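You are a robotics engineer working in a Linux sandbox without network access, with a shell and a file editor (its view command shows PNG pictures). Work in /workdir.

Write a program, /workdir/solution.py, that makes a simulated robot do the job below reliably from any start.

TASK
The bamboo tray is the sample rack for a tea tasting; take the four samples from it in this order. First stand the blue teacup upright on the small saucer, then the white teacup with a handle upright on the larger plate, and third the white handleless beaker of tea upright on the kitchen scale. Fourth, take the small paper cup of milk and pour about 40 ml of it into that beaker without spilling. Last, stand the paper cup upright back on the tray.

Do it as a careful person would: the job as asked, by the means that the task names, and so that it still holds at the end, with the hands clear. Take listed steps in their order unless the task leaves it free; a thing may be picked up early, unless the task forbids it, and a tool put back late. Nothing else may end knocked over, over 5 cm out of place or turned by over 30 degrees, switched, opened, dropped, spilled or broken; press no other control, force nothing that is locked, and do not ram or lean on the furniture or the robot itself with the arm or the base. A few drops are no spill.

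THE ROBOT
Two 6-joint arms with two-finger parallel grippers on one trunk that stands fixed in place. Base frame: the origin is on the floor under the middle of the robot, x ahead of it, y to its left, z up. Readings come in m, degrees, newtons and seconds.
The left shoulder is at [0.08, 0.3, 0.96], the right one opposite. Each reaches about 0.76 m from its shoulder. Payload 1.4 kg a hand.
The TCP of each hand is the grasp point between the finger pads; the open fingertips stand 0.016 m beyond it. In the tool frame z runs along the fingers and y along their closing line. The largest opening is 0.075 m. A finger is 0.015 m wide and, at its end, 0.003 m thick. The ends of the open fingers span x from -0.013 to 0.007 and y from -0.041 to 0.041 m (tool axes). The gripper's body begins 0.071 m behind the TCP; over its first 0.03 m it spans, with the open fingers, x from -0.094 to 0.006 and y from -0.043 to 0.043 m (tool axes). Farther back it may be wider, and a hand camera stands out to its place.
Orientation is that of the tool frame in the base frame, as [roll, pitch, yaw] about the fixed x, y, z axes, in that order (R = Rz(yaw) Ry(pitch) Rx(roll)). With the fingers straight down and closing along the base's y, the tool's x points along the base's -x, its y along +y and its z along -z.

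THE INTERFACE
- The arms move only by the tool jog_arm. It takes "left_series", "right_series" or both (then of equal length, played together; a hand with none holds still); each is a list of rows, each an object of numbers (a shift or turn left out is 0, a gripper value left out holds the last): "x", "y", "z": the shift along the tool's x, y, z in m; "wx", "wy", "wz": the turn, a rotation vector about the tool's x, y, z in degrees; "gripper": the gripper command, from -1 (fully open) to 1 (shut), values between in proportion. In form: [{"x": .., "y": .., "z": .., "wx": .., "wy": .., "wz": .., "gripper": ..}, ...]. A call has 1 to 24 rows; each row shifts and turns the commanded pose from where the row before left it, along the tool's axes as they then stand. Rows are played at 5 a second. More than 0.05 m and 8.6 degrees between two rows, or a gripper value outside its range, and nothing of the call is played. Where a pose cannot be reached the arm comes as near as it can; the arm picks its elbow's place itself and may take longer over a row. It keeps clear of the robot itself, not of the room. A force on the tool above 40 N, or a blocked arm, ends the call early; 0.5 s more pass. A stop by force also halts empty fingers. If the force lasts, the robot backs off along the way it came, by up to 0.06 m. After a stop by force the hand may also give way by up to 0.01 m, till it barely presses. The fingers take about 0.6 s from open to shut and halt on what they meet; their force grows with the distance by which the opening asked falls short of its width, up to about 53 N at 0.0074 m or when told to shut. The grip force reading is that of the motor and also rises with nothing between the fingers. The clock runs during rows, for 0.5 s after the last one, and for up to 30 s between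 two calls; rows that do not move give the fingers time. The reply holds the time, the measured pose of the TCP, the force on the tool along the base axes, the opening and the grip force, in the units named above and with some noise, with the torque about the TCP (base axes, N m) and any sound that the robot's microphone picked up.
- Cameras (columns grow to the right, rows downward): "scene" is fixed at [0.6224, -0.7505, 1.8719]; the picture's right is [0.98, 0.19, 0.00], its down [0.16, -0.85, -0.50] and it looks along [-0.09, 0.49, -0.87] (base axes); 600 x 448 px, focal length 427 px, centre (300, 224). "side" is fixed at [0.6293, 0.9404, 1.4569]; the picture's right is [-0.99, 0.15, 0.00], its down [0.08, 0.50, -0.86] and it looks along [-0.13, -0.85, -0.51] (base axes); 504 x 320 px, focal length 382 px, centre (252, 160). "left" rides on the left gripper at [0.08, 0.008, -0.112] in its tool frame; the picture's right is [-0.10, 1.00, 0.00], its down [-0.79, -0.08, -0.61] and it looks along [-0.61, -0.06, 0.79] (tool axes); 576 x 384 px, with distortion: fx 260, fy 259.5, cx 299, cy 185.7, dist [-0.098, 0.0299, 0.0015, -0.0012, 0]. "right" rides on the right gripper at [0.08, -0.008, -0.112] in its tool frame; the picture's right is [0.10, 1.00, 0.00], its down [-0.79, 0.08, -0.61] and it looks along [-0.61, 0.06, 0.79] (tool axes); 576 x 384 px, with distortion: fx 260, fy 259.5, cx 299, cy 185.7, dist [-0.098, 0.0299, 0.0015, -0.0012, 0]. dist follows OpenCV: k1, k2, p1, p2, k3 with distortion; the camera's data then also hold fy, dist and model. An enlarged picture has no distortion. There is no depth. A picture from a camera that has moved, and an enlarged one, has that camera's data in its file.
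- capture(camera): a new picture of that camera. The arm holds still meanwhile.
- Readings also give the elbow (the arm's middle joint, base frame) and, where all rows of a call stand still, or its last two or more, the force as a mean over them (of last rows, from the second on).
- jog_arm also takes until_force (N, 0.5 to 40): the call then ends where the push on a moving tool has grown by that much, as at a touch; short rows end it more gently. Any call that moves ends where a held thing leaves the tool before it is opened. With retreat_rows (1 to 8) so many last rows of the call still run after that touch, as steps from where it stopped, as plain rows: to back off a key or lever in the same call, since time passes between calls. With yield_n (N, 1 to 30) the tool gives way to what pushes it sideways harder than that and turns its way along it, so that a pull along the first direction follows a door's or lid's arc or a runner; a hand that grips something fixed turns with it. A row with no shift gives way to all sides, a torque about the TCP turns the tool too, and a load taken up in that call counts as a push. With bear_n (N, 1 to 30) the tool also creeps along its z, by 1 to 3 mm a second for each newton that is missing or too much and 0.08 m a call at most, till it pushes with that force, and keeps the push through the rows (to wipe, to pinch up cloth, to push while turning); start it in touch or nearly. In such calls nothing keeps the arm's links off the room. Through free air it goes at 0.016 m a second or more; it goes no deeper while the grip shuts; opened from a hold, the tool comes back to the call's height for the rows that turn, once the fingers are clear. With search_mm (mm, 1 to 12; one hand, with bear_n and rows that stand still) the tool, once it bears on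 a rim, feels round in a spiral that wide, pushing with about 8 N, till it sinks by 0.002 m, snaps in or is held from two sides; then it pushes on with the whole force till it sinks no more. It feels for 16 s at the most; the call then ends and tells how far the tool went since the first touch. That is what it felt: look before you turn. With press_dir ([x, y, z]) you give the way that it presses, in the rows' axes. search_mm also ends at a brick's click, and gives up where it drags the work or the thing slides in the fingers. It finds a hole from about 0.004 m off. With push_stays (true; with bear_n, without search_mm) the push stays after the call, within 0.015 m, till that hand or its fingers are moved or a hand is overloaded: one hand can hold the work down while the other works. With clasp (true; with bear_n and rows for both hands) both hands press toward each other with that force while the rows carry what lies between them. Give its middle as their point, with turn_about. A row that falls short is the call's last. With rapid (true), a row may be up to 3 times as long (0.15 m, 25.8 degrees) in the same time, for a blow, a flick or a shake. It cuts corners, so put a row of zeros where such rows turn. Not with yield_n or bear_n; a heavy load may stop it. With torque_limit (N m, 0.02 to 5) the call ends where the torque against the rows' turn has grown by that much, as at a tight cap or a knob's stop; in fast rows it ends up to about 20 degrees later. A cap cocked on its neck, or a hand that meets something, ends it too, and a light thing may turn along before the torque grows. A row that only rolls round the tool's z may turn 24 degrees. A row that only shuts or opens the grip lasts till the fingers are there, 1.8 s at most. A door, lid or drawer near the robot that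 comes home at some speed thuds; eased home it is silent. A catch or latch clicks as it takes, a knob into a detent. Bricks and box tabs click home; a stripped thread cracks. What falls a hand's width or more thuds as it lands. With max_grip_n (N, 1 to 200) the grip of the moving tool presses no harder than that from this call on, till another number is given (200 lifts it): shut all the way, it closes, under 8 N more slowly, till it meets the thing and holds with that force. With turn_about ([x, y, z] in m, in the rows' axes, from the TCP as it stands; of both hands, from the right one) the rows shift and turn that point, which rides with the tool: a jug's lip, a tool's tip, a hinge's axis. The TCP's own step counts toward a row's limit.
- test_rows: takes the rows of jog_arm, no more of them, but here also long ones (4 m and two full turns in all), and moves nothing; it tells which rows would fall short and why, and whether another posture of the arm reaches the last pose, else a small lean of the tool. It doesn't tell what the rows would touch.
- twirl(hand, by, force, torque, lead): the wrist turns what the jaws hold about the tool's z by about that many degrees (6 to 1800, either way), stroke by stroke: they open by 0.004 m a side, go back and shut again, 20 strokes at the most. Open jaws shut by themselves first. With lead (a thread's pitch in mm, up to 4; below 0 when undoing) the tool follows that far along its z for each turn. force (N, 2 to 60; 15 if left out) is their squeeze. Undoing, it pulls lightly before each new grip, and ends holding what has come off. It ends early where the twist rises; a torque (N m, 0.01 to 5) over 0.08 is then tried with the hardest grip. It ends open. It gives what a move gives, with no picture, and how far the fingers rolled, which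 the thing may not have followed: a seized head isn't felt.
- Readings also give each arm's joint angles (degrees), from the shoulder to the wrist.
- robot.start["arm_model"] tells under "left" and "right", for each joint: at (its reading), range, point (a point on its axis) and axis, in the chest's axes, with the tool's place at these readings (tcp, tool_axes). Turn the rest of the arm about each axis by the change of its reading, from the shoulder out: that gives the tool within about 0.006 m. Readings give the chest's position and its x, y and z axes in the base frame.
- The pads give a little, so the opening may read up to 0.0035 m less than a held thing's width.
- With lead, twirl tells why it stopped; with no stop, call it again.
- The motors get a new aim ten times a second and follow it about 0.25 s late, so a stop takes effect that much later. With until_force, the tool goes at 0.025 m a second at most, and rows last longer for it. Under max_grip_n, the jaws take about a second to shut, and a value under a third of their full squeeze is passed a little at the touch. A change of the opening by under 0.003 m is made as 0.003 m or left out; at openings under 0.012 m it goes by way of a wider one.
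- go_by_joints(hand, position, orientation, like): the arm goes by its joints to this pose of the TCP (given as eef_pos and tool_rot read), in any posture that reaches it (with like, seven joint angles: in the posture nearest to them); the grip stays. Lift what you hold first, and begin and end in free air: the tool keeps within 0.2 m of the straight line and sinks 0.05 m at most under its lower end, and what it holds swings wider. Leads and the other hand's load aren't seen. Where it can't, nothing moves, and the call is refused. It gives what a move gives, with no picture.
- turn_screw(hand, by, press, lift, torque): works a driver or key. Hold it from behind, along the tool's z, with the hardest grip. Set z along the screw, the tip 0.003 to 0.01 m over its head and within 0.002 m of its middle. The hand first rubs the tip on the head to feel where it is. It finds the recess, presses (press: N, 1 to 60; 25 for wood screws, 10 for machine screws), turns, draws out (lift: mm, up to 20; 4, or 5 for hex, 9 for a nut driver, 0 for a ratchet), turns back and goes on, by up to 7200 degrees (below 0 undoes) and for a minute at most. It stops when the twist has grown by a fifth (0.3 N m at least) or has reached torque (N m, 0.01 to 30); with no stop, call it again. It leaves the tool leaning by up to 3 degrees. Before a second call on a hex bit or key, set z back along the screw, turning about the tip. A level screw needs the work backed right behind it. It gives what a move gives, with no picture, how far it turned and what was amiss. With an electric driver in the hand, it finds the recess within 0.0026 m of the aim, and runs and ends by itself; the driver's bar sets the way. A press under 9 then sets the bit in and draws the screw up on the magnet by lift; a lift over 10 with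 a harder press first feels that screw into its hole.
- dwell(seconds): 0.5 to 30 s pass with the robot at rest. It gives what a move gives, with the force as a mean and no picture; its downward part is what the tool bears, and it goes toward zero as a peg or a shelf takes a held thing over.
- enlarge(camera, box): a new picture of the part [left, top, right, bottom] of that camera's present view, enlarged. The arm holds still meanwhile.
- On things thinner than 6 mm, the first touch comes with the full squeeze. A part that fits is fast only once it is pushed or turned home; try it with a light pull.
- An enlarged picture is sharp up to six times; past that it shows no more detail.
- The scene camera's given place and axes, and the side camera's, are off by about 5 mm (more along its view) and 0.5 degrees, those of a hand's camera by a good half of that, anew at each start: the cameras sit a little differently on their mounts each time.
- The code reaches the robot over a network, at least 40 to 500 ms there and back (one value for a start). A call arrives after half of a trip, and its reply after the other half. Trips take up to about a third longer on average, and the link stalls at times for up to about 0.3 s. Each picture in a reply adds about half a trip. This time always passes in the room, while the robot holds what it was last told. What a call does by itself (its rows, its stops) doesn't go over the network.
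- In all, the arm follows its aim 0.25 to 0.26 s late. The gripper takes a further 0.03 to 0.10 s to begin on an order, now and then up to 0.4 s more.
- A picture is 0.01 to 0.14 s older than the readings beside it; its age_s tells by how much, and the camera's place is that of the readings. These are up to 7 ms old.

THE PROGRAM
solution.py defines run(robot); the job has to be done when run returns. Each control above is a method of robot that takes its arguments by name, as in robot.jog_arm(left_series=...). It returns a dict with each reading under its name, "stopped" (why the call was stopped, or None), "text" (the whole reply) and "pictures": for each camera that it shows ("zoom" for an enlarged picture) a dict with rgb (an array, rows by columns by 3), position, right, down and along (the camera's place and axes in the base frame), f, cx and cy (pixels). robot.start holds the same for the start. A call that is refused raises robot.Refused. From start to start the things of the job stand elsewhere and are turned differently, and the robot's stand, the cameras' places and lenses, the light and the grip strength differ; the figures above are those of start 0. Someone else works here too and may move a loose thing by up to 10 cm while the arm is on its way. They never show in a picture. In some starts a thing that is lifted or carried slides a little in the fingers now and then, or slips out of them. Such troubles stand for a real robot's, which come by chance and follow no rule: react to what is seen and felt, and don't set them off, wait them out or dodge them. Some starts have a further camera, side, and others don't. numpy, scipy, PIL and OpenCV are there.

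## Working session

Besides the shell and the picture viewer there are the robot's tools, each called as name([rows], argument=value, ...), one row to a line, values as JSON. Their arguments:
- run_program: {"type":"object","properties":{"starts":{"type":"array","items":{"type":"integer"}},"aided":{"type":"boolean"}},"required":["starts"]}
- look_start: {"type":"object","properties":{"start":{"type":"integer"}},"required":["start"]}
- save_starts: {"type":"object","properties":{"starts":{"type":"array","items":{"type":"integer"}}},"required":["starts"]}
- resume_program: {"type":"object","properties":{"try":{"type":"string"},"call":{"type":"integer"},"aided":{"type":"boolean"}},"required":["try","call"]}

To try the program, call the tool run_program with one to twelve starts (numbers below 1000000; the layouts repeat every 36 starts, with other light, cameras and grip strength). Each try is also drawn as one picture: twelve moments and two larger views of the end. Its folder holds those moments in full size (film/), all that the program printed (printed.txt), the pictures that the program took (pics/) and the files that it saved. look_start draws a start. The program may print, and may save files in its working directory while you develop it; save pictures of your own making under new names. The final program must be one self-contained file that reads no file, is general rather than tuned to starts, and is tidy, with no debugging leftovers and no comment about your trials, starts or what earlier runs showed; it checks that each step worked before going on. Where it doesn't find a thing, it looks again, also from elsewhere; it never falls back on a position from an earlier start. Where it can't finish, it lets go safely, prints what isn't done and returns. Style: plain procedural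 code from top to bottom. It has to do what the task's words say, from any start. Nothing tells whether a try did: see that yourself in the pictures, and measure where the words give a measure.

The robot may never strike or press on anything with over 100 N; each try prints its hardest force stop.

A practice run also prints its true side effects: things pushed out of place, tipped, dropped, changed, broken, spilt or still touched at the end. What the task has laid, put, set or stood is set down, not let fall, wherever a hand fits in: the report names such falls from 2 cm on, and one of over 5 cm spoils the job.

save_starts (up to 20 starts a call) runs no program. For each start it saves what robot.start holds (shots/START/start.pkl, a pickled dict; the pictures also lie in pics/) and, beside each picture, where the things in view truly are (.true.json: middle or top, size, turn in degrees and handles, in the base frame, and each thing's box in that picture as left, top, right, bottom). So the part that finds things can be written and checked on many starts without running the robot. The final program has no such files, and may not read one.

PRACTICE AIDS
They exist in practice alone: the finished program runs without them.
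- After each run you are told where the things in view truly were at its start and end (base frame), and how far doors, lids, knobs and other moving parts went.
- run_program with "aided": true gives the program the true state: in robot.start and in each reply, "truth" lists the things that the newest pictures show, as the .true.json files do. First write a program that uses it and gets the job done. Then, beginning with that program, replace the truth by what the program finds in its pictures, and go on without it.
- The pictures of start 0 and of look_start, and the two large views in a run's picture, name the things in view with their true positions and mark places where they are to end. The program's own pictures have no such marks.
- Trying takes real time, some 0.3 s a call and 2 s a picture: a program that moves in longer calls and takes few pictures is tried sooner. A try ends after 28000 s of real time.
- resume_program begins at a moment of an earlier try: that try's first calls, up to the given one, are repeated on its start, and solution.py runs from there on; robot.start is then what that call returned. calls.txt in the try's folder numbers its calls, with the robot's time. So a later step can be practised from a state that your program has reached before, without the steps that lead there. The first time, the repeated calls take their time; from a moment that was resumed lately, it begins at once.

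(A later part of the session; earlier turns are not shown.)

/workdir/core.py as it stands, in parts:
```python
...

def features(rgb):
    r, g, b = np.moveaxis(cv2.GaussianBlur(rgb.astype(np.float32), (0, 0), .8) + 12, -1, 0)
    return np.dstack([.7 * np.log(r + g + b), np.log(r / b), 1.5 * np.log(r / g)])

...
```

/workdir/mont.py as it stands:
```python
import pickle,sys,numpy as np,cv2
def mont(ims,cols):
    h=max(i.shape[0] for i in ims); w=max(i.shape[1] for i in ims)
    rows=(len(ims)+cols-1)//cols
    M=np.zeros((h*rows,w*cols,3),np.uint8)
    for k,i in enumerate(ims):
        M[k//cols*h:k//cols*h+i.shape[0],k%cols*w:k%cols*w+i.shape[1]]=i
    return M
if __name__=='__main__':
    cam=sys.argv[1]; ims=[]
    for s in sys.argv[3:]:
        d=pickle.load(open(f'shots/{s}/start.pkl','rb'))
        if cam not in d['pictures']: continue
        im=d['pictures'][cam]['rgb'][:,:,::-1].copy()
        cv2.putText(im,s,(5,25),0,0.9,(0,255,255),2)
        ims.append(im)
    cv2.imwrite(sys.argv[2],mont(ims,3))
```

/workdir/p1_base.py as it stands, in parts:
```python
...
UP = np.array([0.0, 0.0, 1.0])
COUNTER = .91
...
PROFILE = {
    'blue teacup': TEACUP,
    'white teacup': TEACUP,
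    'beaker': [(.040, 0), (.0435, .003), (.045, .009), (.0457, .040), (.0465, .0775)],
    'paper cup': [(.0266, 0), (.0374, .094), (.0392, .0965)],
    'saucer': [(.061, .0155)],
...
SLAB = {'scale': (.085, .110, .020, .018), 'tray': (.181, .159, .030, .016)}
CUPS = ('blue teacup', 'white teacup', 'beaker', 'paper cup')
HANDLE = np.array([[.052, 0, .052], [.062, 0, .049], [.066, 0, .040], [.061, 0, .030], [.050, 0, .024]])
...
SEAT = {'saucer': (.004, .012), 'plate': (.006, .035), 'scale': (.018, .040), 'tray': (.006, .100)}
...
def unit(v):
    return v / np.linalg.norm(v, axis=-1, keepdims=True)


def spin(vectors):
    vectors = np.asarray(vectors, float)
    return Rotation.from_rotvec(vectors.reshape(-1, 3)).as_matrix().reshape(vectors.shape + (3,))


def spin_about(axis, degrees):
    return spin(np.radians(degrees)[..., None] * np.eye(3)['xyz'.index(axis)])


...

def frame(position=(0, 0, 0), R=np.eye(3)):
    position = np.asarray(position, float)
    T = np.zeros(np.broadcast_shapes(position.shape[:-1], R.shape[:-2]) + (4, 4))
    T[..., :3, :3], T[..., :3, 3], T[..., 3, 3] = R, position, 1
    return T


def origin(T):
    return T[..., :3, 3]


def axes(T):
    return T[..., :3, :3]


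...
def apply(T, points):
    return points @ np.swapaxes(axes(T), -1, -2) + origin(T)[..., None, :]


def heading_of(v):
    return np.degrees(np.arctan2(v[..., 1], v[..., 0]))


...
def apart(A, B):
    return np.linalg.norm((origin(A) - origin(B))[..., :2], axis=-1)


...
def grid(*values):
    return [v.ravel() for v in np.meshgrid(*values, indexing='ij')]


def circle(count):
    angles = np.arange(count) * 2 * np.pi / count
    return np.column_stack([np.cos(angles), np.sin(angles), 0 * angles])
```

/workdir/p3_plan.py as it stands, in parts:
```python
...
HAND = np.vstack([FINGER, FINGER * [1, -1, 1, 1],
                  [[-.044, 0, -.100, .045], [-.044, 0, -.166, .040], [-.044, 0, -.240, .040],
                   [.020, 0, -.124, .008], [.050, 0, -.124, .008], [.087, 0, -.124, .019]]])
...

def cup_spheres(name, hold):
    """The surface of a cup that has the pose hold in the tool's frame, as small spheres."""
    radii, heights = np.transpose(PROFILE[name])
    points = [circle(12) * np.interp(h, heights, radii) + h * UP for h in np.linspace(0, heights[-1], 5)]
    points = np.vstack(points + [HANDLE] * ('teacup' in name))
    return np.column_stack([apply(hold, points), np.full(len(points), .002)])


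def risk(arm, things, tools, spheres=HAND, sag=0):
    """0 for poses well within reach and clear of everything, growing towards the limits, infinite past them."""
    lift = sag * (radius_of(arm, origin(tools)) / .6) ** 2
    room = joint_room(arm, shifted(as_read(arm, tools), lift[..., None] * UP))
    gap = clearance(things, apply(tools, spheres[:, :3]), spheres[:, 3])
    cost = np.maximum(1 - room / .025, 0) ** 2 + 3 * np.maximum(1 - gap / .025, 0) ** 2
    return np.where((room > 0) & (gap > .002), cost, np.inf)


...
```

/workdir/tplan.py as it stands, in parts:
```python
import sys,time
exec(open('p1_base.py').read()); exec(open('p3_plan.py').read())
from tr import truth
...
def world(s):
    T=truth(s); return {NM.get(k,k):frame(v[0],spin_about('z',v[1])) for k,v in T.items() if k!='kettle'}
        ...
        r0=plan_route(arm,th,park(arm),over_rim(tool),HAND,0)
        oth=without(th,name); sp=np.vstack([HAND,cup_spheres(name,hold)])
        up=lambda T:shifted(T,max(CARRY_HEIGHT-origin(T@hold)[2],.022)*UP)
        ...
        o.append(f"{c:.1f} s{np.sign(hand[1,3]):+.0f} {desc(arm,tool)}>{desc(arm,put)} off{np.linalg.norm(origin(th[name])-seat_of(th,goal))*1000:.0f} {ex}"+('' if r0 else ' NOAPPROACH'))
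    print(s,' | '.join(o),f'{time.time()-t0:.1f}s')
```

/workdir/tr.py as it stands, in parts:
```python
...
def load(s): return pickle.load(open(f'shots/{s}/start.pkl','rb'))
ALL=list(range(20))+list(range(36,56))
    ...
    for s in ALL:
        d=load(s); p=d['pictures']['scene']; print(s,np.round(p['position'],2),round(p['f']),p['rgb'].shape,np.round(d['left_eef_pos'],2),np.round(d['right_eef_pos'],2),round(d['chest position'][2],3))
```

View /workdir/v/b.png

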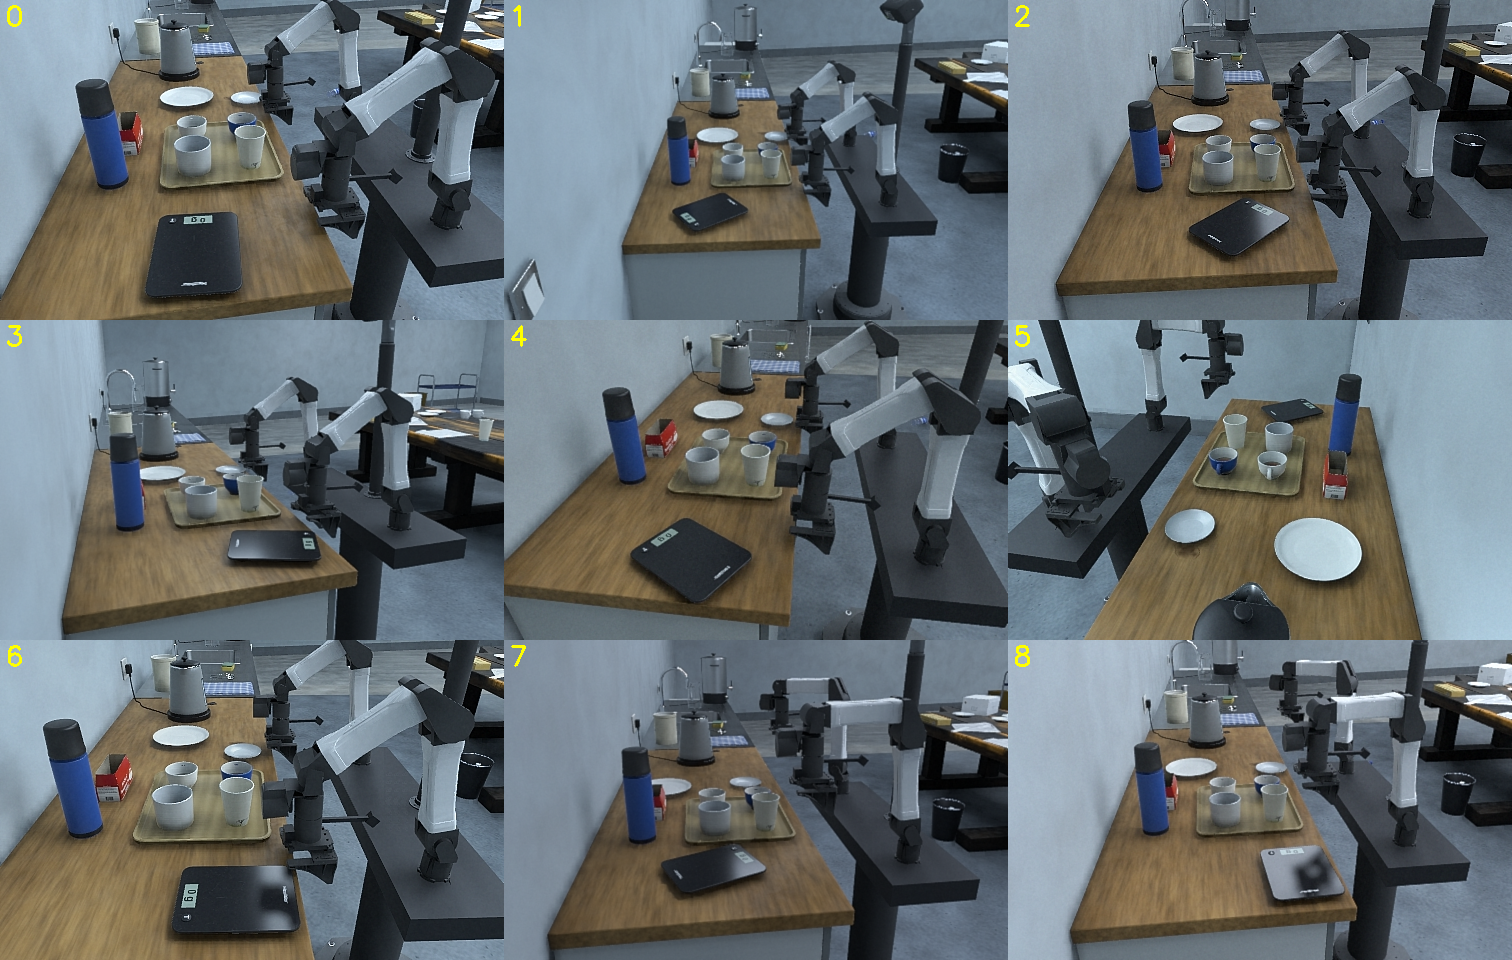

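```bash
cd /workdir && cat > p2_vision.py <<'E'

# ---------------------------------------------------------------- pictures

DISPLAY = np.array([[-.031, -.076, .018], [.031, -.076, .018], [.031, -.100, .018], [-.031, -.100, .018]])
RANDOM = np.random.default_rng(0)


def project(pic, points):
    seen = (points - pic['position']) @ np.column_stack([pic['right'], pic['down'], pic['along']])
    x, y = np.moveaxis(seen[..., :2] / np.maximum(seen[..., 2:], .01), -1, 0)
    if 'dist' in pic:
        k1, k2, p1, p2 = pic['dist'][:4]
        r = np.minimum(x * x + y * y, 4)
        g = 1 + k1 * r + k2 * r * r
        x, y = x * g + 2 * p1 * x * y + p2 * (r + 2 * x * x), y * g + p1 * (r + 2 * y * y) + 2 * p2 * x * y
    return np.stack([pic['cx'] - .5 + pic['f'] * x, pic['cy'] - .5 + pic.get('fy', pic['f']) * y], -1)


def rays(pic, pixels):
    K = np.array([[pic['f'], 0, pic['cx'] - .5], [0, pic.get('fy', pic['f']), pic['cy'] - .5], [0, 0, 1]])
    x = cv2.undistortPoints(np.array(pixels, float).reshape(-1, 1, 2), K,
                            np.array(pic.get('dist', np.zeros(5)), float)).reshape(-1, 2)
    return unit(pic['along'] + x[:, :1] * pic['right'] + x[:, 1:] * pic['down'])


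def sample(image, pixels):
    return map_coordinates(image, [pixels[..., 1], pixels[..., 0]], order=1, mode='nearest')


def prepared(pic, bodies=()):
    """Add a picture's brightness and hues, and the mask of what these convex bodies hide."""
    r, g, b = np.moveaxis(cv2.GaussianBlur(pic['rgb'].astype(np.float32), (0, 0), .7) + 12, -1, 0)
    clear = np.zeros(r.shape, np.uint8)
    clear[3:-3, 3:-3] = 1
    for body in bodies:
        if ((body - pic['position']) @ pic['along']).min() > .01:
            cv2.fillConvexPoly(clear, cv2.convexHull(project(pic, body).round().astype(np.int32)), 0)
    return dict(pic, features=np.dstack([.7 * np.log(r + g + b), np.log(r / b), 1.5 * np.log(r / g)]),
                clear=cv2.erode(clear, np.ones((3, 3), np.uint8)) > 0)


def cells(pic, pixels):
    h, w = pic['clear'].shape
    return (pixels[..., 1] + .5).clip(0, h - 1).astype(int), (pixels[..., 0] + .5).clip(0, w - 1).astype(int)


def colour_map(pic, name):
    """How well each pixel's colour suits a thing, from 0 to 1."""
    light, warm = pic['features'][..., 0] / .7, pic['features'][..., 1]
    if name == 'blue teacup':
        return np.interp(warm, [-.55, -.3], [1, 0])
    if name == 'tray':
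        return np.interp(warm, [0, .12], [0, 1])
    grey = np.interp(warm, [-.55, -.35, .08, .25], [0, 1, 1, 0])
    return grey * (np.interp(light, [5.4, 5.9], [1, .5]) if name == 'scale' else np.interp(light, [5.3, 5.7], [0, 1]))


def edge_maps(pic, blur):
    """Edge strength from 0 to 1 for eight directions."""
    smooth = cv2.GaussianBlur(pic['features'], (0, 0), blur)
    gx, gy = (cv2.Sobel(smooth, -1, *d) * blur * .4 for d in ((1, 0), (0, 1)))
    maps = []
    for c, s, _ in circle(16)[:8].astype(np.float32):
        edge = np.maximum(np.linalg.norm(gx * c + gy * s, axis=2) - np.linalg.norm(gy * c - gx * s, axis=2), 0)
        maps.append(np.where(pic['clear'], edge / (edge + .12), .25))
    return np.array(maps)


def slab_outline(name, eye):
    a, b, r, h = SLAB[name]
    points, tangents = [], []
    for normal in circle(4):
        tangent, half = np.cross(UP, normal), np.array([a, b, 0])
        level = (.004 if normal @ (eye - normal * half) > .1 * eye[2] else h) * UP
        points += [normal * half + t * tangent * (half - r) + level for t in np.linspace(-.95, .95, 10)]
        tangents += [tangent] * 10
    if name == 'scale':
        for p, q, count in zip(DISPLAY, np.roll(DISPLAY, -1, 0), (4, 2, 4, 2)):
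            points += [p + (q - p) * (i + .5) / count for i in range(count)]
            tangents += [unit(q - p)] * count
    return np.array(points), np.array(tangents)


def outline(name, eye):
    """Points and tangents of the edges that a thing shows to an eye, in the thing's own frame."""
    if name in SLAB:
        return slab_outline(name, eye)
    profile = np.array(PROFILE[name])
    facing, distance = np.arctan2(eye[1], eye[0]), np.hypot(eye[0], eye[1])
    r, h = profile[-1]
    near, low = np.linspace(-1.2, 1.2, 14), np.linspace(-1, 1, 9)
    if name not in CUPS:
        rings = [(r, h, np.linspace(0, 2 * np.pi, 48, endpoint=False))]
    else:
        steep = np.arctan2(eye[2] - profile[:, 1], distance * np.cos(low)[:, None] - profile[:, 0])
        rings = [(*profile[steep.argmax(1)].T, low)]
        rings.append((r, h, np.linspace(1.45, 2 * np.pi - 1.45, 24) if eye[2] > h else near))
        if eye[2] > h + .1 * distance:
            rings.append((r - .0025, h + .0005, near))
    points, tangents = [], []
    for r, h, angles in rings:
        c, s = np.cos(facing + angles), np.sin(facing + angles)
        points.append(np.column_stack([r * c, r * s, h + 0 * c]))
        tangents.append(np.column_stack([-s, c, 0 * c]))
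    for (r0, h0), (r1, h1) in zip(profile, profile[1:]):
        slope = (r1 - r0) / (h1 - h0)
        graze = (r0 + slope * (eye[2] - h0)) / distance
        if h1 < .01 or h1 - h0 < .004 or abs(graze) > .9:
            continue
        count = max(1, int((h1 - h0) / .005))
        t = (np.arange(count)[:, None] + .5) / count
        for angle in facing + np.array([-1, 1]) * np.arccos(graze):
            out = np.array([np.cos(angle), np.sin(angle), 0])
            points.append((r0 + t * (r1 - r0)) * out + (h0 + t * (h1 - h0)) * UP)
            tangents.append(np.tile(slope * out + UP, (count, 1)))
    return np.vstack(points), np.vstack(tangents)


def surface(name, eye):
    """Points where a thing shows its own colour to an eye."""
    if name in SLAB:
        a, b, _, h = SLAB[name]
        return circle(12) * [.8 * a, .6 * b, 0] + h * UP
    radii, heights = np.transpose(PROFILE[name])
    if name not in CUPS:
        return circle(12) * .75 * radii[-1] + .7 * heights[-1] * UP
    angles, parts = grid(heading_of(eye) + np.linspace(-45, 45, 4), [.45, .6, .75])
    out = spin_about('z', angles)[:, :, 0]
    return out * np.interp(parts * heights[-1], heights, radii)[:, None] + parts[:, None] * heights[-1] * UP


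def eye_of(pic, T):
    return (pic['position'] - origin(T)) @ axes(T)


def drawn(pic, T, points, tangents):
    """An outline's pixels and its normals in a picture."""
    pixels = project(pic, apply(T, points))
    step = project(pic, apply(T, points + 1e-4 * tangents)) - pixels + 1e-9
    return pixels, unit(step[..., ::-1] * [1, -1])


def colour_match(pic, name, T, points):
    at = cells(pic, project(pic, apply(T, points)))
    return np.where(pic['clear'], colour_map(pic, name), .4)[at].mean(-1)


def match(pic, name, poses, maps):
    """How well the picture shows a thing at each of these poses."""
    eye = np.array([0, 0, 1.0])
    if name not in SLAB:
        eyes = np.einsum('ni,nij->nj', pic['position'] - origin(poses), axes(poses))
        eye = np.median([np.hypot(eyes[:, 0], eyes[:, 1]), 0 * eyes[:, 1], eyes[:, 2]], axis=1)
        poses = poses @ frame(R=spin_about('z', heading_of(eyes)))
    score = .5 * colour_match(pic, name, poses, surface(name, eye))
    likely = score >= .6 * score.max()
    pixels, normals = drawn(pic, poses[likely], *outline(name, eye))
    direction = np.round(heading_of(normals) / 22.5).astype(int) % 8
    score[likely] += maps[(direction, *cells(pic, pixels))].mean(-1)
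    return score


def scattered(T, spread, count):
    """Poses round T, with this spread of position and of turn."""
    steps = RANDOM.normal(size=(count, 6)) * spread
    return frame(origin(T) + steps[:, :3], spin(steps[:, 3:]) @ axes(T))


def search(pic, name, T, spread):
    """The pose near T that the picture shows best, by ever narrower sampling."""
    poses = scattered(T, spread, 2400)
    size = np.max(spread[:3]) * pic['f'] / np.linalg.norm(origin(T) - pic['position'])
    for part in (.4, .2, .1, .05):
        score = match(pic, name, poses, edge_maps(pic, np.clip(size * part / 2, 1.2, 5)))
        score -= .01 * (((origin(poses) - origin(T)) / spread[:3]) ** 2).sum(1)
        best = poses[np.argsort(-score)[:30]]
        poses = scattered(np.repeat(best, 30, axis=0), part * spread, 900)
    return best[0]


def refine(pic, name, T0, spread):
    """Fit the outline to the edges; gives the pose, the part of the edges that agree and the part in view."""
    T, v = T0, np.zeros(6)
    for reach in (5, 4, 3, 3):
        points, tangents = outline(name, eye_of(pic, T))
        pixels, normals = drawn(pic, T, points, tangents)
        s = np.arange(-reach - 1, reach + 1.1, .5)
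        across = pixels[:, None] + s[:, None] * normals[:, None]
        strip = np.dstack([sample(pic['features'][..., i], across) for i in range(3)])
        rise = np.linalg.norm(strip[:, 4:] - strip[:, :-4], axis=2)
        i = (rise / (rise + .3) * np.exp(-.6 * (s[2:-2] / reach) ** 2))[:, 1:-1].argmax(1) + 1
        a, b, c = (rise[np.arange(len(i)), i + k] for k in (-1, 0, 1))
        offset = s[i + 2] + .5 * np.clip((a - c) / (2 * np.minimum(a - 2 * b + c, -1e-6)), -1, 1)
        edges, seen = pixels + offset[:, None] * normals, pic['clear'][cells(pic, pixels)]
        weight = seen * np.clip((b - .02) / .08, 0, 1)
        for _ in range(4):
            steps = (v + 1e-3 * np.eye(7, 6, -1)) * spread
            poses = frame(origin(T0) + steps[:, :3], spin(steps[:, 3:]) @ axes(T0))
            errors = ((project(pic, apply(poses, points)) - edges) * normals).sum(-1)
            T, error, J = poses[0], errors[0], (errors[1:] - errors[0]) / 1e-3
            w = weight / (1 + (error / (.25 * reach)) ** 2) / 2
            v = v - np.linalg.solve((J * w) @ J.T + np.eye(6), J @ (w * error) + v)
    agreeing = (np.abs(error) < 1.3) & (weight > .3)
    return T, agreeing.sum() / max(seen.sum(), 1), seen.mean()


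def standing_height(things, name, position):
    """The height of a thing's foot if it stands at this position."""
    for goal, (seat, _) in SEAT.items():
        if name in CUPS and goal in things and lies_on(things, goal, position):
            return COUNTER + seat
    return COUNTER


def lies_on(things, goal, position, margin=0):
    local = (position - origin(things[goal])) @ axes(things[goal])
    if goal in SLAB:
        return np.all(np.abs(local[:2]) < np.array(SLAB[goal][:2]) - margin)
    return np.hypot(*local[:2]) < PROFILE[goal][-1][0] - margin


def candidates(pic, name, others):
    """The three most likely poses of a thing on the whole counter, away from the others of its sort."""
    step, turns = {'scale': (.012, 30), 'tray': (.014, 30)}.get(name, (.005, 1))
    x, y, turn = grid(np.arange(.33, .9, step), np.arange(-.65, .7, step), np.arange(turns) * 180 / turns)
    poses = frame(np.column_stack([x, y, 0 * x + COUNTER + .006 * (name in CUPS)]), spin_about('z', turn))
    for other, T in others.items():
        if (other in CUPS) == (name in CUPS):
            poses = poses[apart(poses, T) > (.06 if name in CUPS else .13)]
    score = match(pic, name, poses, edge_maps(pic, np.clip(step * pic['f'] / 2.5, 1.2, 3)))
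    for _ in range(3):
        best = poses[score.argmax()]
        score[apart(poses, best) < .04] = 0
        yield best

E
cat > tdet.py <<'E'
import sys,time
exec(open('p1_base.py').read()); exec(open('p2_vision.py').read())
from tr import *
from tplan import world
cam=sys.argv[1]; starts=[int(a) for a in sys.argv[2:]] or ALL
E={};Q={};bad=[]
for s in starts:
    pic=prepared(load(s)['pictures'][cam]); th=world(s); found={}; t0=time.time(); line=[]
    for name in('plate','saucer','tray','scale','blue teacup','beaker','paper cup','white teacup'):
        res=[]
        for T in candidates(pic,name,found):
            T[2,3]=standing_height(found,name,origin(T))
            sp=np.array([.008,.008,1e-4,0,0,.06*(name in SLAB)])
            T=search(pic,name,T,sp); T,q,seen=refine(pic,name,T,sp)
            m=match(pic,name,T[None],edge_maps(pic,1.2))[0]; c=colour_match(pic,name,T,surface(name,eye_of(pic,T)))
            res.append((m,q,c,seen,T))
        res.sort(key=lambda r:-r[0]); m,q,c,seen,T=res[0]; found[name]=T
        wrong=[r for r in res if apart(r[4],th[name])>.03]
        e=(origin(T)-origin(th[name]))[:2]*1000
        E.setdefault(name,[]).append(e); Q.setdefault(name,[]).append([m,q,c]+(list(wrong[0][:3]) if wrong else [0,0,0]))
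        if np.linalg.norm(e)>28: bad.append((s,name,e.round(),np.round([m,q,c],2)))
        if name in SLAB: line.append(f"{name} yaw {(heading_of(T[:3,0])-heading_of(th[name][:3,0])+90)%180-90:.1f}")
    print(s,*line,f'{time.time()-t0:.1f}s',flush=True) if len(starts)<10 else 0
common=np.median([E[k] for k in E],0); print('common',np.abs(common).max(0),common.std(0))
for k in E:
    e=np.linalg.norm(np.array(E[k])-common,axis=1); q=np.array(Q[k])
    print(f'{k:13s} err',np.percentile(e,[50,90,100]).round(1),'m',np.percentile(q[:,0],[0,10,50]).round(2),'q',np.percentile(q[:,1],[0,10,50]).round(2),'c',np.percentile(q[:,2],[0,10,50]).round(2),'| wrong m',np.percentile(q[:,3],[50,100]).round(2),'q',np.percentile(q[:,4],[50,100]).round(2),'margin',(q[:,0]-q[:,3]).min().round(2))
print(*bad,sep='\n')
E
python3 tdet.py scene 0 1 2 7; time python3 tdet.py scene
```

```text
0 tray yaw 90.0 scale yaw -0.3 23.0s
1 tray yaw 1.1 scale yaw -0.0 21.6s
2 tray yaw -88.9 scale yaw -0.1 22.3s
7 tray yaw 89.9 scale yaw -0.3 20.5s
common [14.38006465 16.78508108] [ 7.51723619 11.66184189]
plate         err [5.1 6.8 7.1] m [1.31 1.32 1.34] q [0.52 0.57 0.72] c [1. 1. 1.] | wrong m [0.74 0.79] q [0.24 0.38] margin 0.58
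saucer        err [3.7 7.7 8.4] m [1.16 1.21 1.33] q [0.9  0.9  0.96] c [1. 1. 1.] | wrong m [0.9  0.92] q [0.44 0.48] margin 0.25
tray          err [125.8 301.4 373.4] m [0.9  0.9  0.91] q [0.6  0.61 0.68] c [0.88 0.89 0.93] | wrong m [0.91 0.95] q [0.68 0.72] margin 0.0
scale         err [ 7.9 13.9 16.3] m [1.04 1.07 1.21] q [0.67 0.69 0.77] c [1. 1. 1.] | wrong m [0.95 1.01] q [0.53 0.58] margin 0.1
blue teacup   err [ 3.1  9.3 11.3] m [1.13 1.15 1.19] q [0.8  0.81 0.84] c [0.84 0.86 0.95] | wrong m [0.95 1.  ] q [0.56 0.61] margin 0.13
beaker        err [3.9 4.5 4.5] m [1.18 1.19 1.23] q [0.85 0.87 0.95] c [0.96 0.96 0.99] | wrong m [0.95 1.01] q [0.49 0.53] margin 0.18
paper cup     err [3.6 6.  6.4] m [1.07 1.07 1.13] q [0.69 0.69 0.7 ] c [1. 1. 1.] | wrong m [0.89 1.01] q [0.49 0.57] margin 0.17
white teacup  err [2.1 6.8 8.6] m [1.13 1.14 1.2 ] q [0.85 0.86 0.89] c [0.95 0.96 1.  ] | wrong m [0.92 1.09] q [0.54 0.7 ] margin 0.13
(0, 'tray', array([-24., -23.]), array([0.9 , 0.72, 0.88]))
(1, 'tray', array([-28., 360.]), array([0.95, 0.72, 0.92]))
(2, 'tray', array([ -19., -134.]), array([0.92, 0.6 , 1.  ]))
(7, 'tray', array([ -20., -143.]), array([0.91, 0.62, 0.95]))
Still running in the background as job /tmp/bash_jobs.1000/96b97a6b1f2c (pid 2013).
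```

```bash
cd /workdir; cat /tmp/bash_jobs.1000/96b97a6b1f2c/stdout | tail -40; ls /tmp/bash_jobs.1000/96b97a6b1f2c; pgrep -af tdet; ls -la *.py
```

```text
(3, 'tray', array([237., 367.]), array([0.84, 0.5 , 1.  ]))
(4, 'tray', array([237., 357.]), array([0.87, 0.45, 1.  ]))
(5, 'tray', array([-23., 365.]), array([0.99, 0.57, 0.83]))
(6, 'tray', array([219., 369.]), array([0.93, 0.36, 1.  ]))
(7, 'tray', array([ -20., -143.]), array([0.91, 0.62, 0.95]))
(8, 'tray', array([ -15., -108.]), array([0.92, 0.52, 1.  ]))
(9, 'paper cup', array([-134., -383.]), array([0.87, 0.45, 0.92]))
(9, 'white teacup', array([-153., -242.]), array([0.95, 0.36, 0.94]))
(11, 'tray', array([-56.,  -6.]), array([0.95, 0.72, 0.83]))
(12, 'tray', array([ -23., -130.]), array([0.9 , 0.48, 1.  ]))
(14, 'saucer', array([181., 432.]), array([0.93, 0.48, 0.98]))
(14, 'tray', array([214., 345.]), array([0.97, 0.55, 1.  ]))
(15, 'tray', array([ -14., -151.]), array([0.88, 0.5 , 0.92]))
(16, 'tray', array([-19., -33.]), array([0.79, 0.75, 0.63]))
(16, 'scale', array([  6., -29.]), array([1.22, 0.58, 1.  ]))
(17, 'tray', array([231., 351.]), array([0.98, 0.6 , 0.92]))
(19, 'tray', array([231., 361.]), array([0.97, 0.56, 1.  ]))
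(36, 'tray', array([-20.,  89.]), array([0.86, 0.5 , 0.75]))
(37, 'tray', array([-28., 376.]), array([1.  , 0.71, 0.92]))
(38, 'tray', array([   2., -140.]), array([0.95, 0.55, 0.96]))
(39, 'tray', array([-10.,  28.]), array([0.92, 0.62, 0.59]))
(40, 'tray', array([250., 356.]), array([0.99, 0.62, 1.  ]))
(41, 'tray', array([-7., 32.]), array([0.93, 0.62, 0.92]))
(42, 'tray', array([ 273., -184.]), array([0.9 , 0.45, 1.  ]))
(43, 'tray', array([ 94., 323.]), array([0.88, 0.52, 0.83]))
(43, 'scale', array([244., 244.]), array([0.86, 0.5 , 0.79]))
(44, 'tray', array([-16.,  50.]), array([0.94, 0.6 , 0.78]))
(46, 'tray', array([247., 342.]), array([0.92, 0.55, 1.  ]))
(46, 'blue teacup', array([ -5., -29.]), array([1.19, 0.9 , 1.  ]))
(47, 'tray', array([ 101., -104.]), array([0.79, 0.28, 1.  ]))
(48, 'tray', array([-14., -33.]), array([0.87, 0.75, 0.76]))
(49, 'tray', array([-22., -32.]), array([0.91, 0.52, 0.89]))
(50, 'tray', array([-27., -28.]), array([0.91, 0.5 , 0.73]))
(51, 'saucer', array([254., 441.]), array([0.95, 0.29, 1.  ]))
(51, 'tray', array([242., 342.]), array([0.96, 0.57, 1.  ]))
(52, 'tray', array([-19., -25.]), array([0.84, 0.45, 0.68]))
(53, 'tray', array([ -24., -152.]), array([0.89, 0.45, 1.  ]))
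(54, 'tray', array([-25., -24.]), array([0.94, 0.75, 0.84]))
(55, 'tray', array([ -2., -58.]), array([0.96, 0.48, 0.99]))
(55, 'scale', array([ 17., -25.]), array([1.14, 0.87, 1.  ]))
pid
rc
stderr
stdout
waiter
-rw-r--r-- 1 agent agent 12475 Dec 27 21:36 core.py
-rw-r--r-- 1 agent agent  1797 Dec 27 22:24 cstat.py
-rw-r--r-- 1 agent agent  1257 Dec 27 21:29 dbg.py
-rw-r--r-- 1 agent agent   668 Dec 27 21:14 mont.py
-rw-r--r-- 1 agent agent   325 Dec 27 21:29 ov.py
-rw-r--r-- 1 agent agent  3140 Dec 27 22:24 p1_base.py
-rw-r--r-- 1 agent agent 11156 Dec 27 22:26 p2_vision.py
-rw-r--r-- 1 agent agent 10620 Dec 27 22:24 p3_plan.py
-rw-r--r-- 1 agent agent 17917 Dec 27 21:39 solution.py
-rw-r--r-- 1 agent agent  1927 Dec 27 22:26 tdet.py
-rw-r--r-- 1 agent agent  2352 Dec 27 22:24 tplan.py
-rw-r--r-- 1 agent agent  1391 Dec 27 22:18 tr.py
```

```bash
cd /workdir && cat /tmp/bash_jobs.1000/96b97a6b1f2c/stdout | sed -n 18,28p | cut -c1-200; cat > t1.py <<'E'
exec(open('p1_base.py').read()); exec(open('p2_vision.py').read())
from tr import *
from tplan import world
from mont import mont
ims=[]
for s in (0,2,7,14,9,43):
    pic=prepared(load(s)['pictures']['scene']); th=world(s); T=th['tray']
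    c=project(pic,origin(T)); x0,y0=(c-[110,85]).astype(int).clip(0)
    im=cv2.resize(pic['rgb'][y0:y0+170,x0:x0+220,::-1],None,fx=3,fy=3,interpolation=cv2.INTER_CUBIC)
    px,_=drawn(pic,T,*outline('tray',eye_of(pic,T)))
    for u in (px-[x0,y0]+.5)*3: cv2.circle(im,tuple(u.astype(int)),2,(0,0,255),-1)
    ims.append(im)
cv2.imwrite('v/a.png',mont(ims,3))
E
python3 t1.py; python3 -m cProfile -s tottime tdet.py scene 0 | head -32 | tail -18 | cut -c1-150
```

```text
common [14.38006465 20.08412749] [6.29362994 7.9741871 ]
plate         err [ 4.2  9.1 17.3] m [1.29 1.31 1.36] q [0.42 0.56 1.  ] c [0.9 1.  1. ] | wrong m [0.74 0.86] q [0.31 0.61] margin 0.47
saucer        err [  6.1  14.6 511.1] m [0.93 1.12 1.33] q [0.29 0.6  0.99] c [0.75 1.   1.  ] | wrong m [0.91 1.  ] q [0.44 0.6 ] margin 0.0
tray          err [123.3 428.  439.1] m [0.78 0.84 0.92] q [0.28 0.45 0.56] c [0.58 0.68 0.92] | wrong m [0.92 1.02] q [0.55 0.85] margin 0.0
scale         err [  7.   13.9 346.1] m [0.86 1.09 1.22] q [0.44 0.52 0.67] c [0.79 0.97 1.  ] | wrong m [0.87 1.14] q [0.5  0.87] margin 0.0
blue teacup   err [ 2.3  7.2 11.3] m [0.96 1.08 1.18] q [0.79 0.8  0.88] c [0.42 0.71 0.92] | wrong m [0.96 1.04] q [0.49 0.67] margin 0.02
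beaker        err [ 2.4  7.4 10.2] m [1.05 1.19 1.24] q [0.77 0.85 0.96] c [0.56 1.   1.  ] | wrong m [0.93 1.05] q [0.47 0.64] margin 0.18
paper cup     err [  2.2   6.5 415.3] m [0.83 1.09 1.15] q [0.45 0.59 0.72] c [0.7 1.  1. ] | wrong m [0.88 1.05] q [0.49 0.72] margin 0.0
white teacup  err [  1.8   4.9 296.2] m [0.95 1.15 1.21] q [0.36 0.84 0.92] c [0.94 0.97 1.  ] | wrong m [0.94 1.1 ] q [0.44 0.77] margin 0.0
(0, 'tray', array([-24., -23.]), array([0.9 , 0.72, 0.88]))
(1, 'tray', array([-28., 360.]), array([0.95, 0.72, 0.92]))

   ncalls  tottime  percall  cumtime  percall filename:lineno(function)
     4051   10.616    0.003   10.616    0.003 {method 'reduce' of 'numpy.ufunc' objects}
      128    5.989    0.047   19.888    0.155 <string>:58(edge_maps)
     2580    2.391    0.001   12.988    0.005 _linalg.py:2623(norm)
      984    1.327    0.001    1.634    0.002 <string>:8(project)
      984    0.787    0.001    0.795    0.001 <string>:71(apply)
      384    0.451    0.001    0.665    0.002 <string>:61(<genexpr>)
      342    0.444    0.001    0.444    0.001 {built-in method numpy._core._multiarray_umath.interp}
      129    0.327    0.003    0.327    0.003 {GaussianBlur}
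     9052    0.279    0.000    0.279    0.000 {built-in method numpy.array}
      128    0.275    0.002    4.297    0.034 <string>:148(match)
      984    0.252    0.000    0.253    0.000 shape_base.py:380(stack)
      256    0.214    0.001    0.214    0.001 {Sobel}
      224    0.188    0.001    2.206    0.010 <string>:136(drawn)
      152    0.126    0.001    0.576    0.004 <string>:47(colour_map)
      152    0.108    0.001    1.500    0.010 <string>:143(colour_match)
      304    0.086    0.000    0.086    0.000 <string>:75(heading_of)
```

View /workdir/v/a.png

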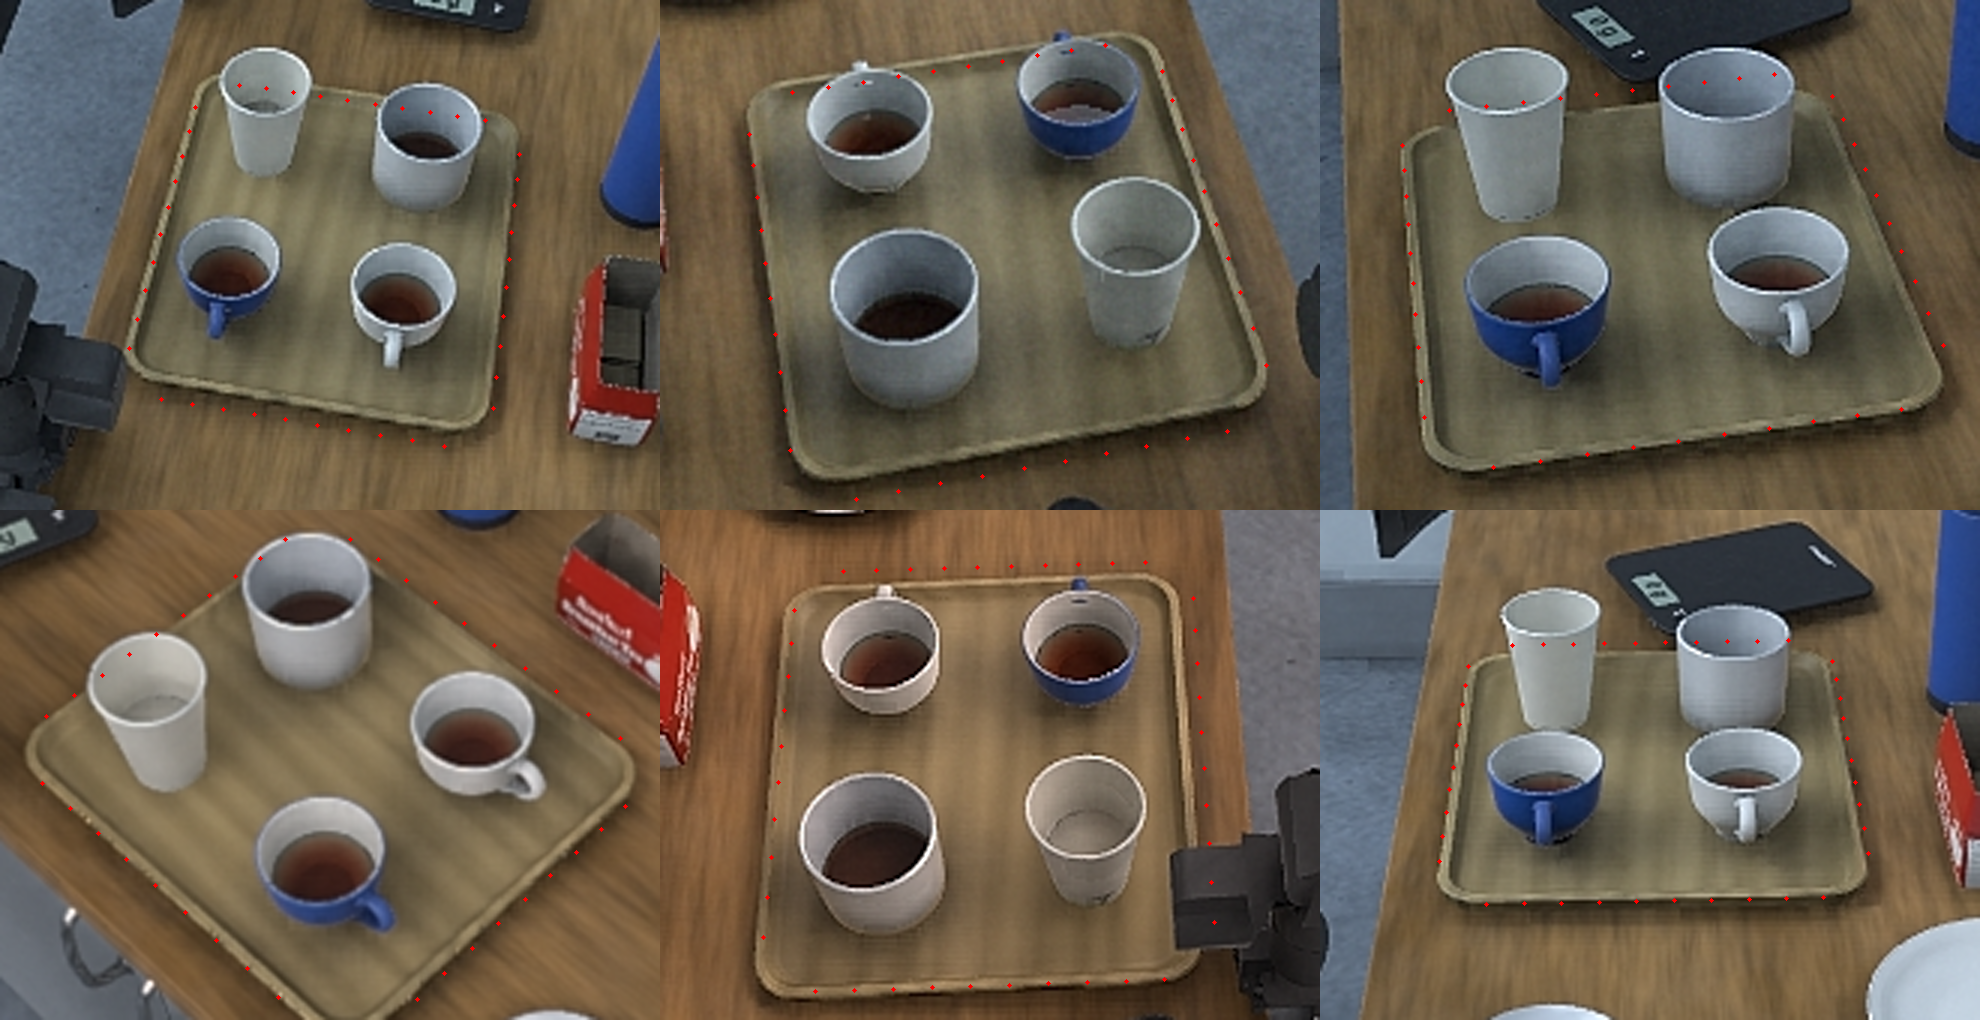

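```bash
cd /workdir && python3 - <<'E'
s=open('p2_vision.py').read()
def rep(a,b,new):
    global s
    i=s.index(a); j=s.index(b,i); s=s[:i]+new+s[j:]
rep('def prepared(','def cells(','''def prepared(pic):
    """Add a picture's brightness and hues, with its whitest part taken as white, and a mask of what is in view."""
    rgb = cv2.GaussianBlur(pic['rgb'].astype(np.float32), (0, 0), .7) + 12
    pale = rgb[::2, ::2].min(2)
    white = rgb[::2, ::2][pale >= np.percentile(pale, 97)].mean(0)
    r, g, b = np.moveaxis(rgb / white, -1, 0)
    clear = np.zeros(r.shape, bool)
    clear[3:-3, 3:-3] = True
    return dict(pic, features=np.dstack([.7 * np.log((r + g + b) / 3), np.log(r / b), 1.5 * np.log(r / g)]), clear=clear)


def masked(pic, bodies):
    """The picture without what these convex bodies hide."""
    hidden = np.zeros(pic['clear'].shape, np.uint8)
    for body in bodies:
        if ((body - pic['position']) @ pic['along']).min() > .01:
            cv2.fillConvexPoly(hidden, cv2.convexHull(project(pic, body).round().astype(np.int32)), 1)
    return dict(pic, clear=pic['clear'] & (cv2.dilate(hidden, np.ones((5, 5), np.uint8)) == 0))


def cup_points(name):
    """Points all over a cup, in its own frame."""
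    radii, heights = np.transpose(PROFILE[name])
    rings = [circle(12) * np.interp(h, heights, radii) + h * UP for h in np.linspace(0, heights[-1], 5)]
    return np.vstack(rings + [HANDLE] * ('teacup' in name))


''')
rep('def colour_map(','def slab_outline(','''def colour_map(pic, name):
    """How well each pixel's colour suits a thing, from 0 to 1."""
    light, warm, red = np.moveaxis(pic['features'] / [.7, 1, 1.5], -1, 0)
    grey = np.interp(warm, [-.45, -.25, .24, .38], [0, 1, 1, 0])
    if name == 'blue teacup':
        suits = np.interp(warm, [-.45, -.2], [1, 0])
    elif name == 'tray':
        suits = np.interp(warm, [.1, .22], [0, 1]) * np.interp(red, [.14, .21], [1, 0])
    elif name == 'scale':
        suits = grey * np.interp(light, [-1.1, -.6], [1, .5])
    else:
        suits = grey * np.interp(light, [-1.2, -.8], [0, 1])
    return np.where(pic['clear'], suits, .4)


def edge_map(pic, blur):
    """The products of each pixel's gradients: xx, xy and yy."""
    smooth = cv2.GaussianBlur(pic['features'], (0, 0), blur)
    gx, gy = (cv2.Sobel(smooth, -1, *d, scale=blur * .4) for d in ((1, 0), (0, 1)))
    return [cv2.transform(product, np.ones((1, 3))) for product in (gx * gx, gx * gy, gy * gy)]


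''')
rep('def surface(','def eye_of(','''def surface(name, eye):
    """Points where a thing shows its own colour to an eye, and points round a flat thing where it doesn't."""
    if name in SLAB:
        a, b, _, h = SLAB[name]
        square = circle(12) / np.abs(circle(12)).max(1, keepdims=True)
        return square * [a - .028, b - .04, 0] + h / 2 * UP, square * [a + .025, b + .025, 0]
    radii, heights = np.transpose(PROFILE[name])
    if name not in CUPS:
        return circle(12) * .75 * radii[-1] + .7 * heights[-1] * UP, circle(12) * (radii[-1] + .025)
    angles, parts = grid(heading_of(eye) + np.linspace(-45, 45, 4), [.45, .6, .75])
    out = spin_about('z', angles)[:, :, 0]
    return out * np.interp(parts * heights[-1], heights, radii)[:, None] + parts[:, None] * heights[-1] * UP, None


''')
rep('def colour_match(','def scattered(','''def match(pic, name, poses, colours, edges):
    """How well the picture shows a thing at each of these poses, by its colour and its outline."""
    eye = np.array([0, 0, 1.0])
    if name not in SLAB:
        eyes = np.einsum('ni,nij->nj', pic['position'] - origin(poses), axes(poses))
        eye = np.median([np.hypot(eyes[:, 0], eyes[:, 1]), 0 * eyes[:, 1], eyes[:, 2]], axis=1)
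        poses = poses @ frame(R=spin_about('z', heading_of(eyes)))
    inside, outside = surface(name, eye)
    score = .5 * colours[cells(pic, project(pic, apply(poses, inside)))].mean(-1)
    likely = score >= .6 * score.max()
    if outside is not None:
        score[likely] -= .3 * colours[cells(pic, project(pic, apply(poses[likely], outside)))].mean(-1)
    pixels, normals = drawn(pic, poses[likely], *outline(name, eye))
    at, (c, s) = cells(pic, pixels), np.moveaxis(normals, -1, 0)
    xx, xy, yy = (product[at] for product in edges)
    across = c * c * xx + 2 * c * s * xy + s * s * yy
    edge = np.maximum(np.sqrt(np.abs(across)) - np.sqrt(np.abs(xx + yy - across)), 0)
    score[likely] += np.where(pic['clear'][at], edge / (edge + .12), .3).mean(-1)
    return score


''')
rep('def search(','def refine(','''def search(pic, name, T, spread):
    """The pose near T that the picture shows best, by ever narrower sampling, and its score."""
    poses, colours = scattered(T, spread, 2400), colour_map(pic, name)
    size = np.max(spread[:3]) * pic['f'] / np.linalg.norm(origin(T) - pic['position'])
    for part in (.4, .2, .1, .05):
        score = match(pic, name, poses, colours, edge_map(pic, np.clip(size * part / 2, 1.2, 5)))
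        score -= .005 * (((origin(poses) - origin(T)) / spread[:3]) ** 2).sum(1)
        best = poses[np.argsort(-score)[:30]]
        poses = scattered(np.repeat(best, 30, axis=0), part * spread, 900)
    return best[0], score.max()


''')
s=s.replace("score = match(pic, name, poses, edge_maps(pic, np.clip(step * pic['f'] / 2.5, 1.2, 3)))","score = match(pic, name, poses, colour_map(pic, name), edge_map(pic, np.clip(step * pic['f'] / 2.5, 1.2, 3)))")
s=s.replace("{'scale': (.012, 30), 'tray': (.014, 30)}.get(name, (.005, 1))","(.016, 20) if name in SLAB else (.005, 1)")
open('p2_vision.py','w').write(s)
p=open('p3_plan.py').read()
i=p.index('def cup_spheres'); j=p.index('def risk')
p=p[:i]+'''def loaded_hand(name, hold):
    """The hand's spheres and those of a cup that has the pose hold in the tool's frame."""
    return np.vstack([HAND, np.pad(apply(hold, cup_points(name)), ((0, 0), (0, 1)))])


'''+p[j:]
open('p3_plan.py','w').write(p)
t=open('tplan.py').read().replace("np.vstack([HAND,cup_spheres(name,hold)])","loaded_hand(name,hold)").replace("exec(open('p3_plan.py')","exec(open('p2_vision.py').read()); exec(open('p3_plan.py')")
open('tplan.py','w').write(t)
E
cat > tdet.py <<'E'
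import sys,time,os
os.environ['OPENBLAS_NUM_THREADS']='1'
from tplan import *
from tr import *
from multiprocessing import Pool
cv2.setNumThreads(1)
cam=sys.argv[1]; starts=[int(a) for a in sys.argv[2:]] or ALL
def one(s):
    pic0=prepared(load(s)['pictures'][cam]); th=world(s); found={}; t0=time.time(); out={}
    for name in('blue teacup','beaker','paper cup','white teacup','plate','saucer','tray','scale'):
        res=[]; pic=masked(pic0,[apply(T,cup_points(k)) for k,T in found.items() if k in CUPS and name not in CUPS])
        for T in candidates(pic,name,found):
            sp=np.array([.008,.008,1e-4,0,0,.06*(name in SLAB)])
            T,m=search(pic,name,T,sp); T,q,seen=refine(pic,name,T,sp)
            res.append((m,q,seen,T))
        res.sort(key=lambda r:-r[0]); m,q,seen,T=res[0]; found[name]=T
        wrong=[r for r in res if apart(r[3],th[name])>.04]
        out[name]=((origin(T)-origin(th[name]))[:2]*1000,[m,q,seen]+(list(wrong[0][:2]) if wrong else [0,0]),(heading_of(T[:3,0])-heading_of(th[name][:3,0])+90)%180-90)
    return out,time.time()-t0
R=Pool(2).map(one,starts); print('time',np.mean([r[1] for r in R])); R=[r[0] for r in R]
common=np.median([[r[k][0] for k in r] for r in R],1)
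for k in R[0]:
    e=np.linalg.norm(np.array([r[k][0] for r in R])-common,axis=1); q=np.array([r[k][1] for r in R])
    print(f'{k:13s} err',np.percentile(e,[50,90,100]).round(1),'m',np.percentile(q[:,0],[0,10,50]).round(2),'q',np.percentile(q[:,1],[0,10,50]).round(2),'| wrong m',np.percentile(q[:,3],[50,100]).round(2),'q',np.percentile(q[:,4],[50,100]).round(2),'margin',(q[:,0]-q[:,3]).min().round(2),
      'bad',[(s,round(x)) for s,x in zip(starts,e) if x>22], [(s,round(r[k][2])) for s,r in zip(starts,R) if abs(r[k][2])>3] if k in SLAB else '')
E
timeout 560 python3 tdet.py scene
```

```text
time 2.55718931555748
blue teacup   err [1.9 4.8 6.2] m [1.1  1.17 1.22] q [0.79 0.8  0.88] | wrong m [0.98 1.04] q [0.49 0.72] margin 0.08 bad [] 
beaker        err [1.4 3.5 4.4] m [1.19 1.21 1.26] q [0.75 0.82 0.96] | wrong m [0.98 1.08] q [0.48 0.63] margin 0.19 bad [] 
paper cup     err [1.5 3.5 4.7] m [0.92 1.13 1.19] q [0.53 0.64 0.79] | wrong m [0.95 1.09] q [0.55 0.72] margin 0.03 bad [] 
white teacup  err [1.2 2.6 4.4] m [1.13 1.18 1.23] q [0.8  0.85 0.92] | wrong m [0.98 1.11] q [0.47 0.77] margin 0.11 bad [] 
plate         err [ 3.6  7.2 12.7] m [1.27 1.29 1.36] q [0.42 0.56 1.  ] | wrong m [0.6  0.72] q [0.27 0.61] margin 0.62 bad [] 
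saucer        err [ 4.5  9.1 15. ] m [0.91 1.13 1.34] q [0.56 0.6  0.97] | wrong m [0.7  0.84] q [0.34 0.57] margin 0.1 bad [] 
tray          err [ 4.5 19.4 26.8] m [0.77 0.93 1.01] q [0.56 0.65 0.85] | wrong m [0.74 0.88] q [0.61 0.87] margin 0.11 bad [(0, 27), (49, 24)] [(0, 90), (8, 90), (15, 90), (38, -90), (48, 90), (49, -90), (50, 90), (52, -90), (55, -90)]
scale         err [ 5.4 11.2 19.7] m [1.01 1.07 1.22] q [0.42 0.53 0.66] | wrong m [0.74 0.93] q [0.41 0.67] margin 0.21 bad [] []
```

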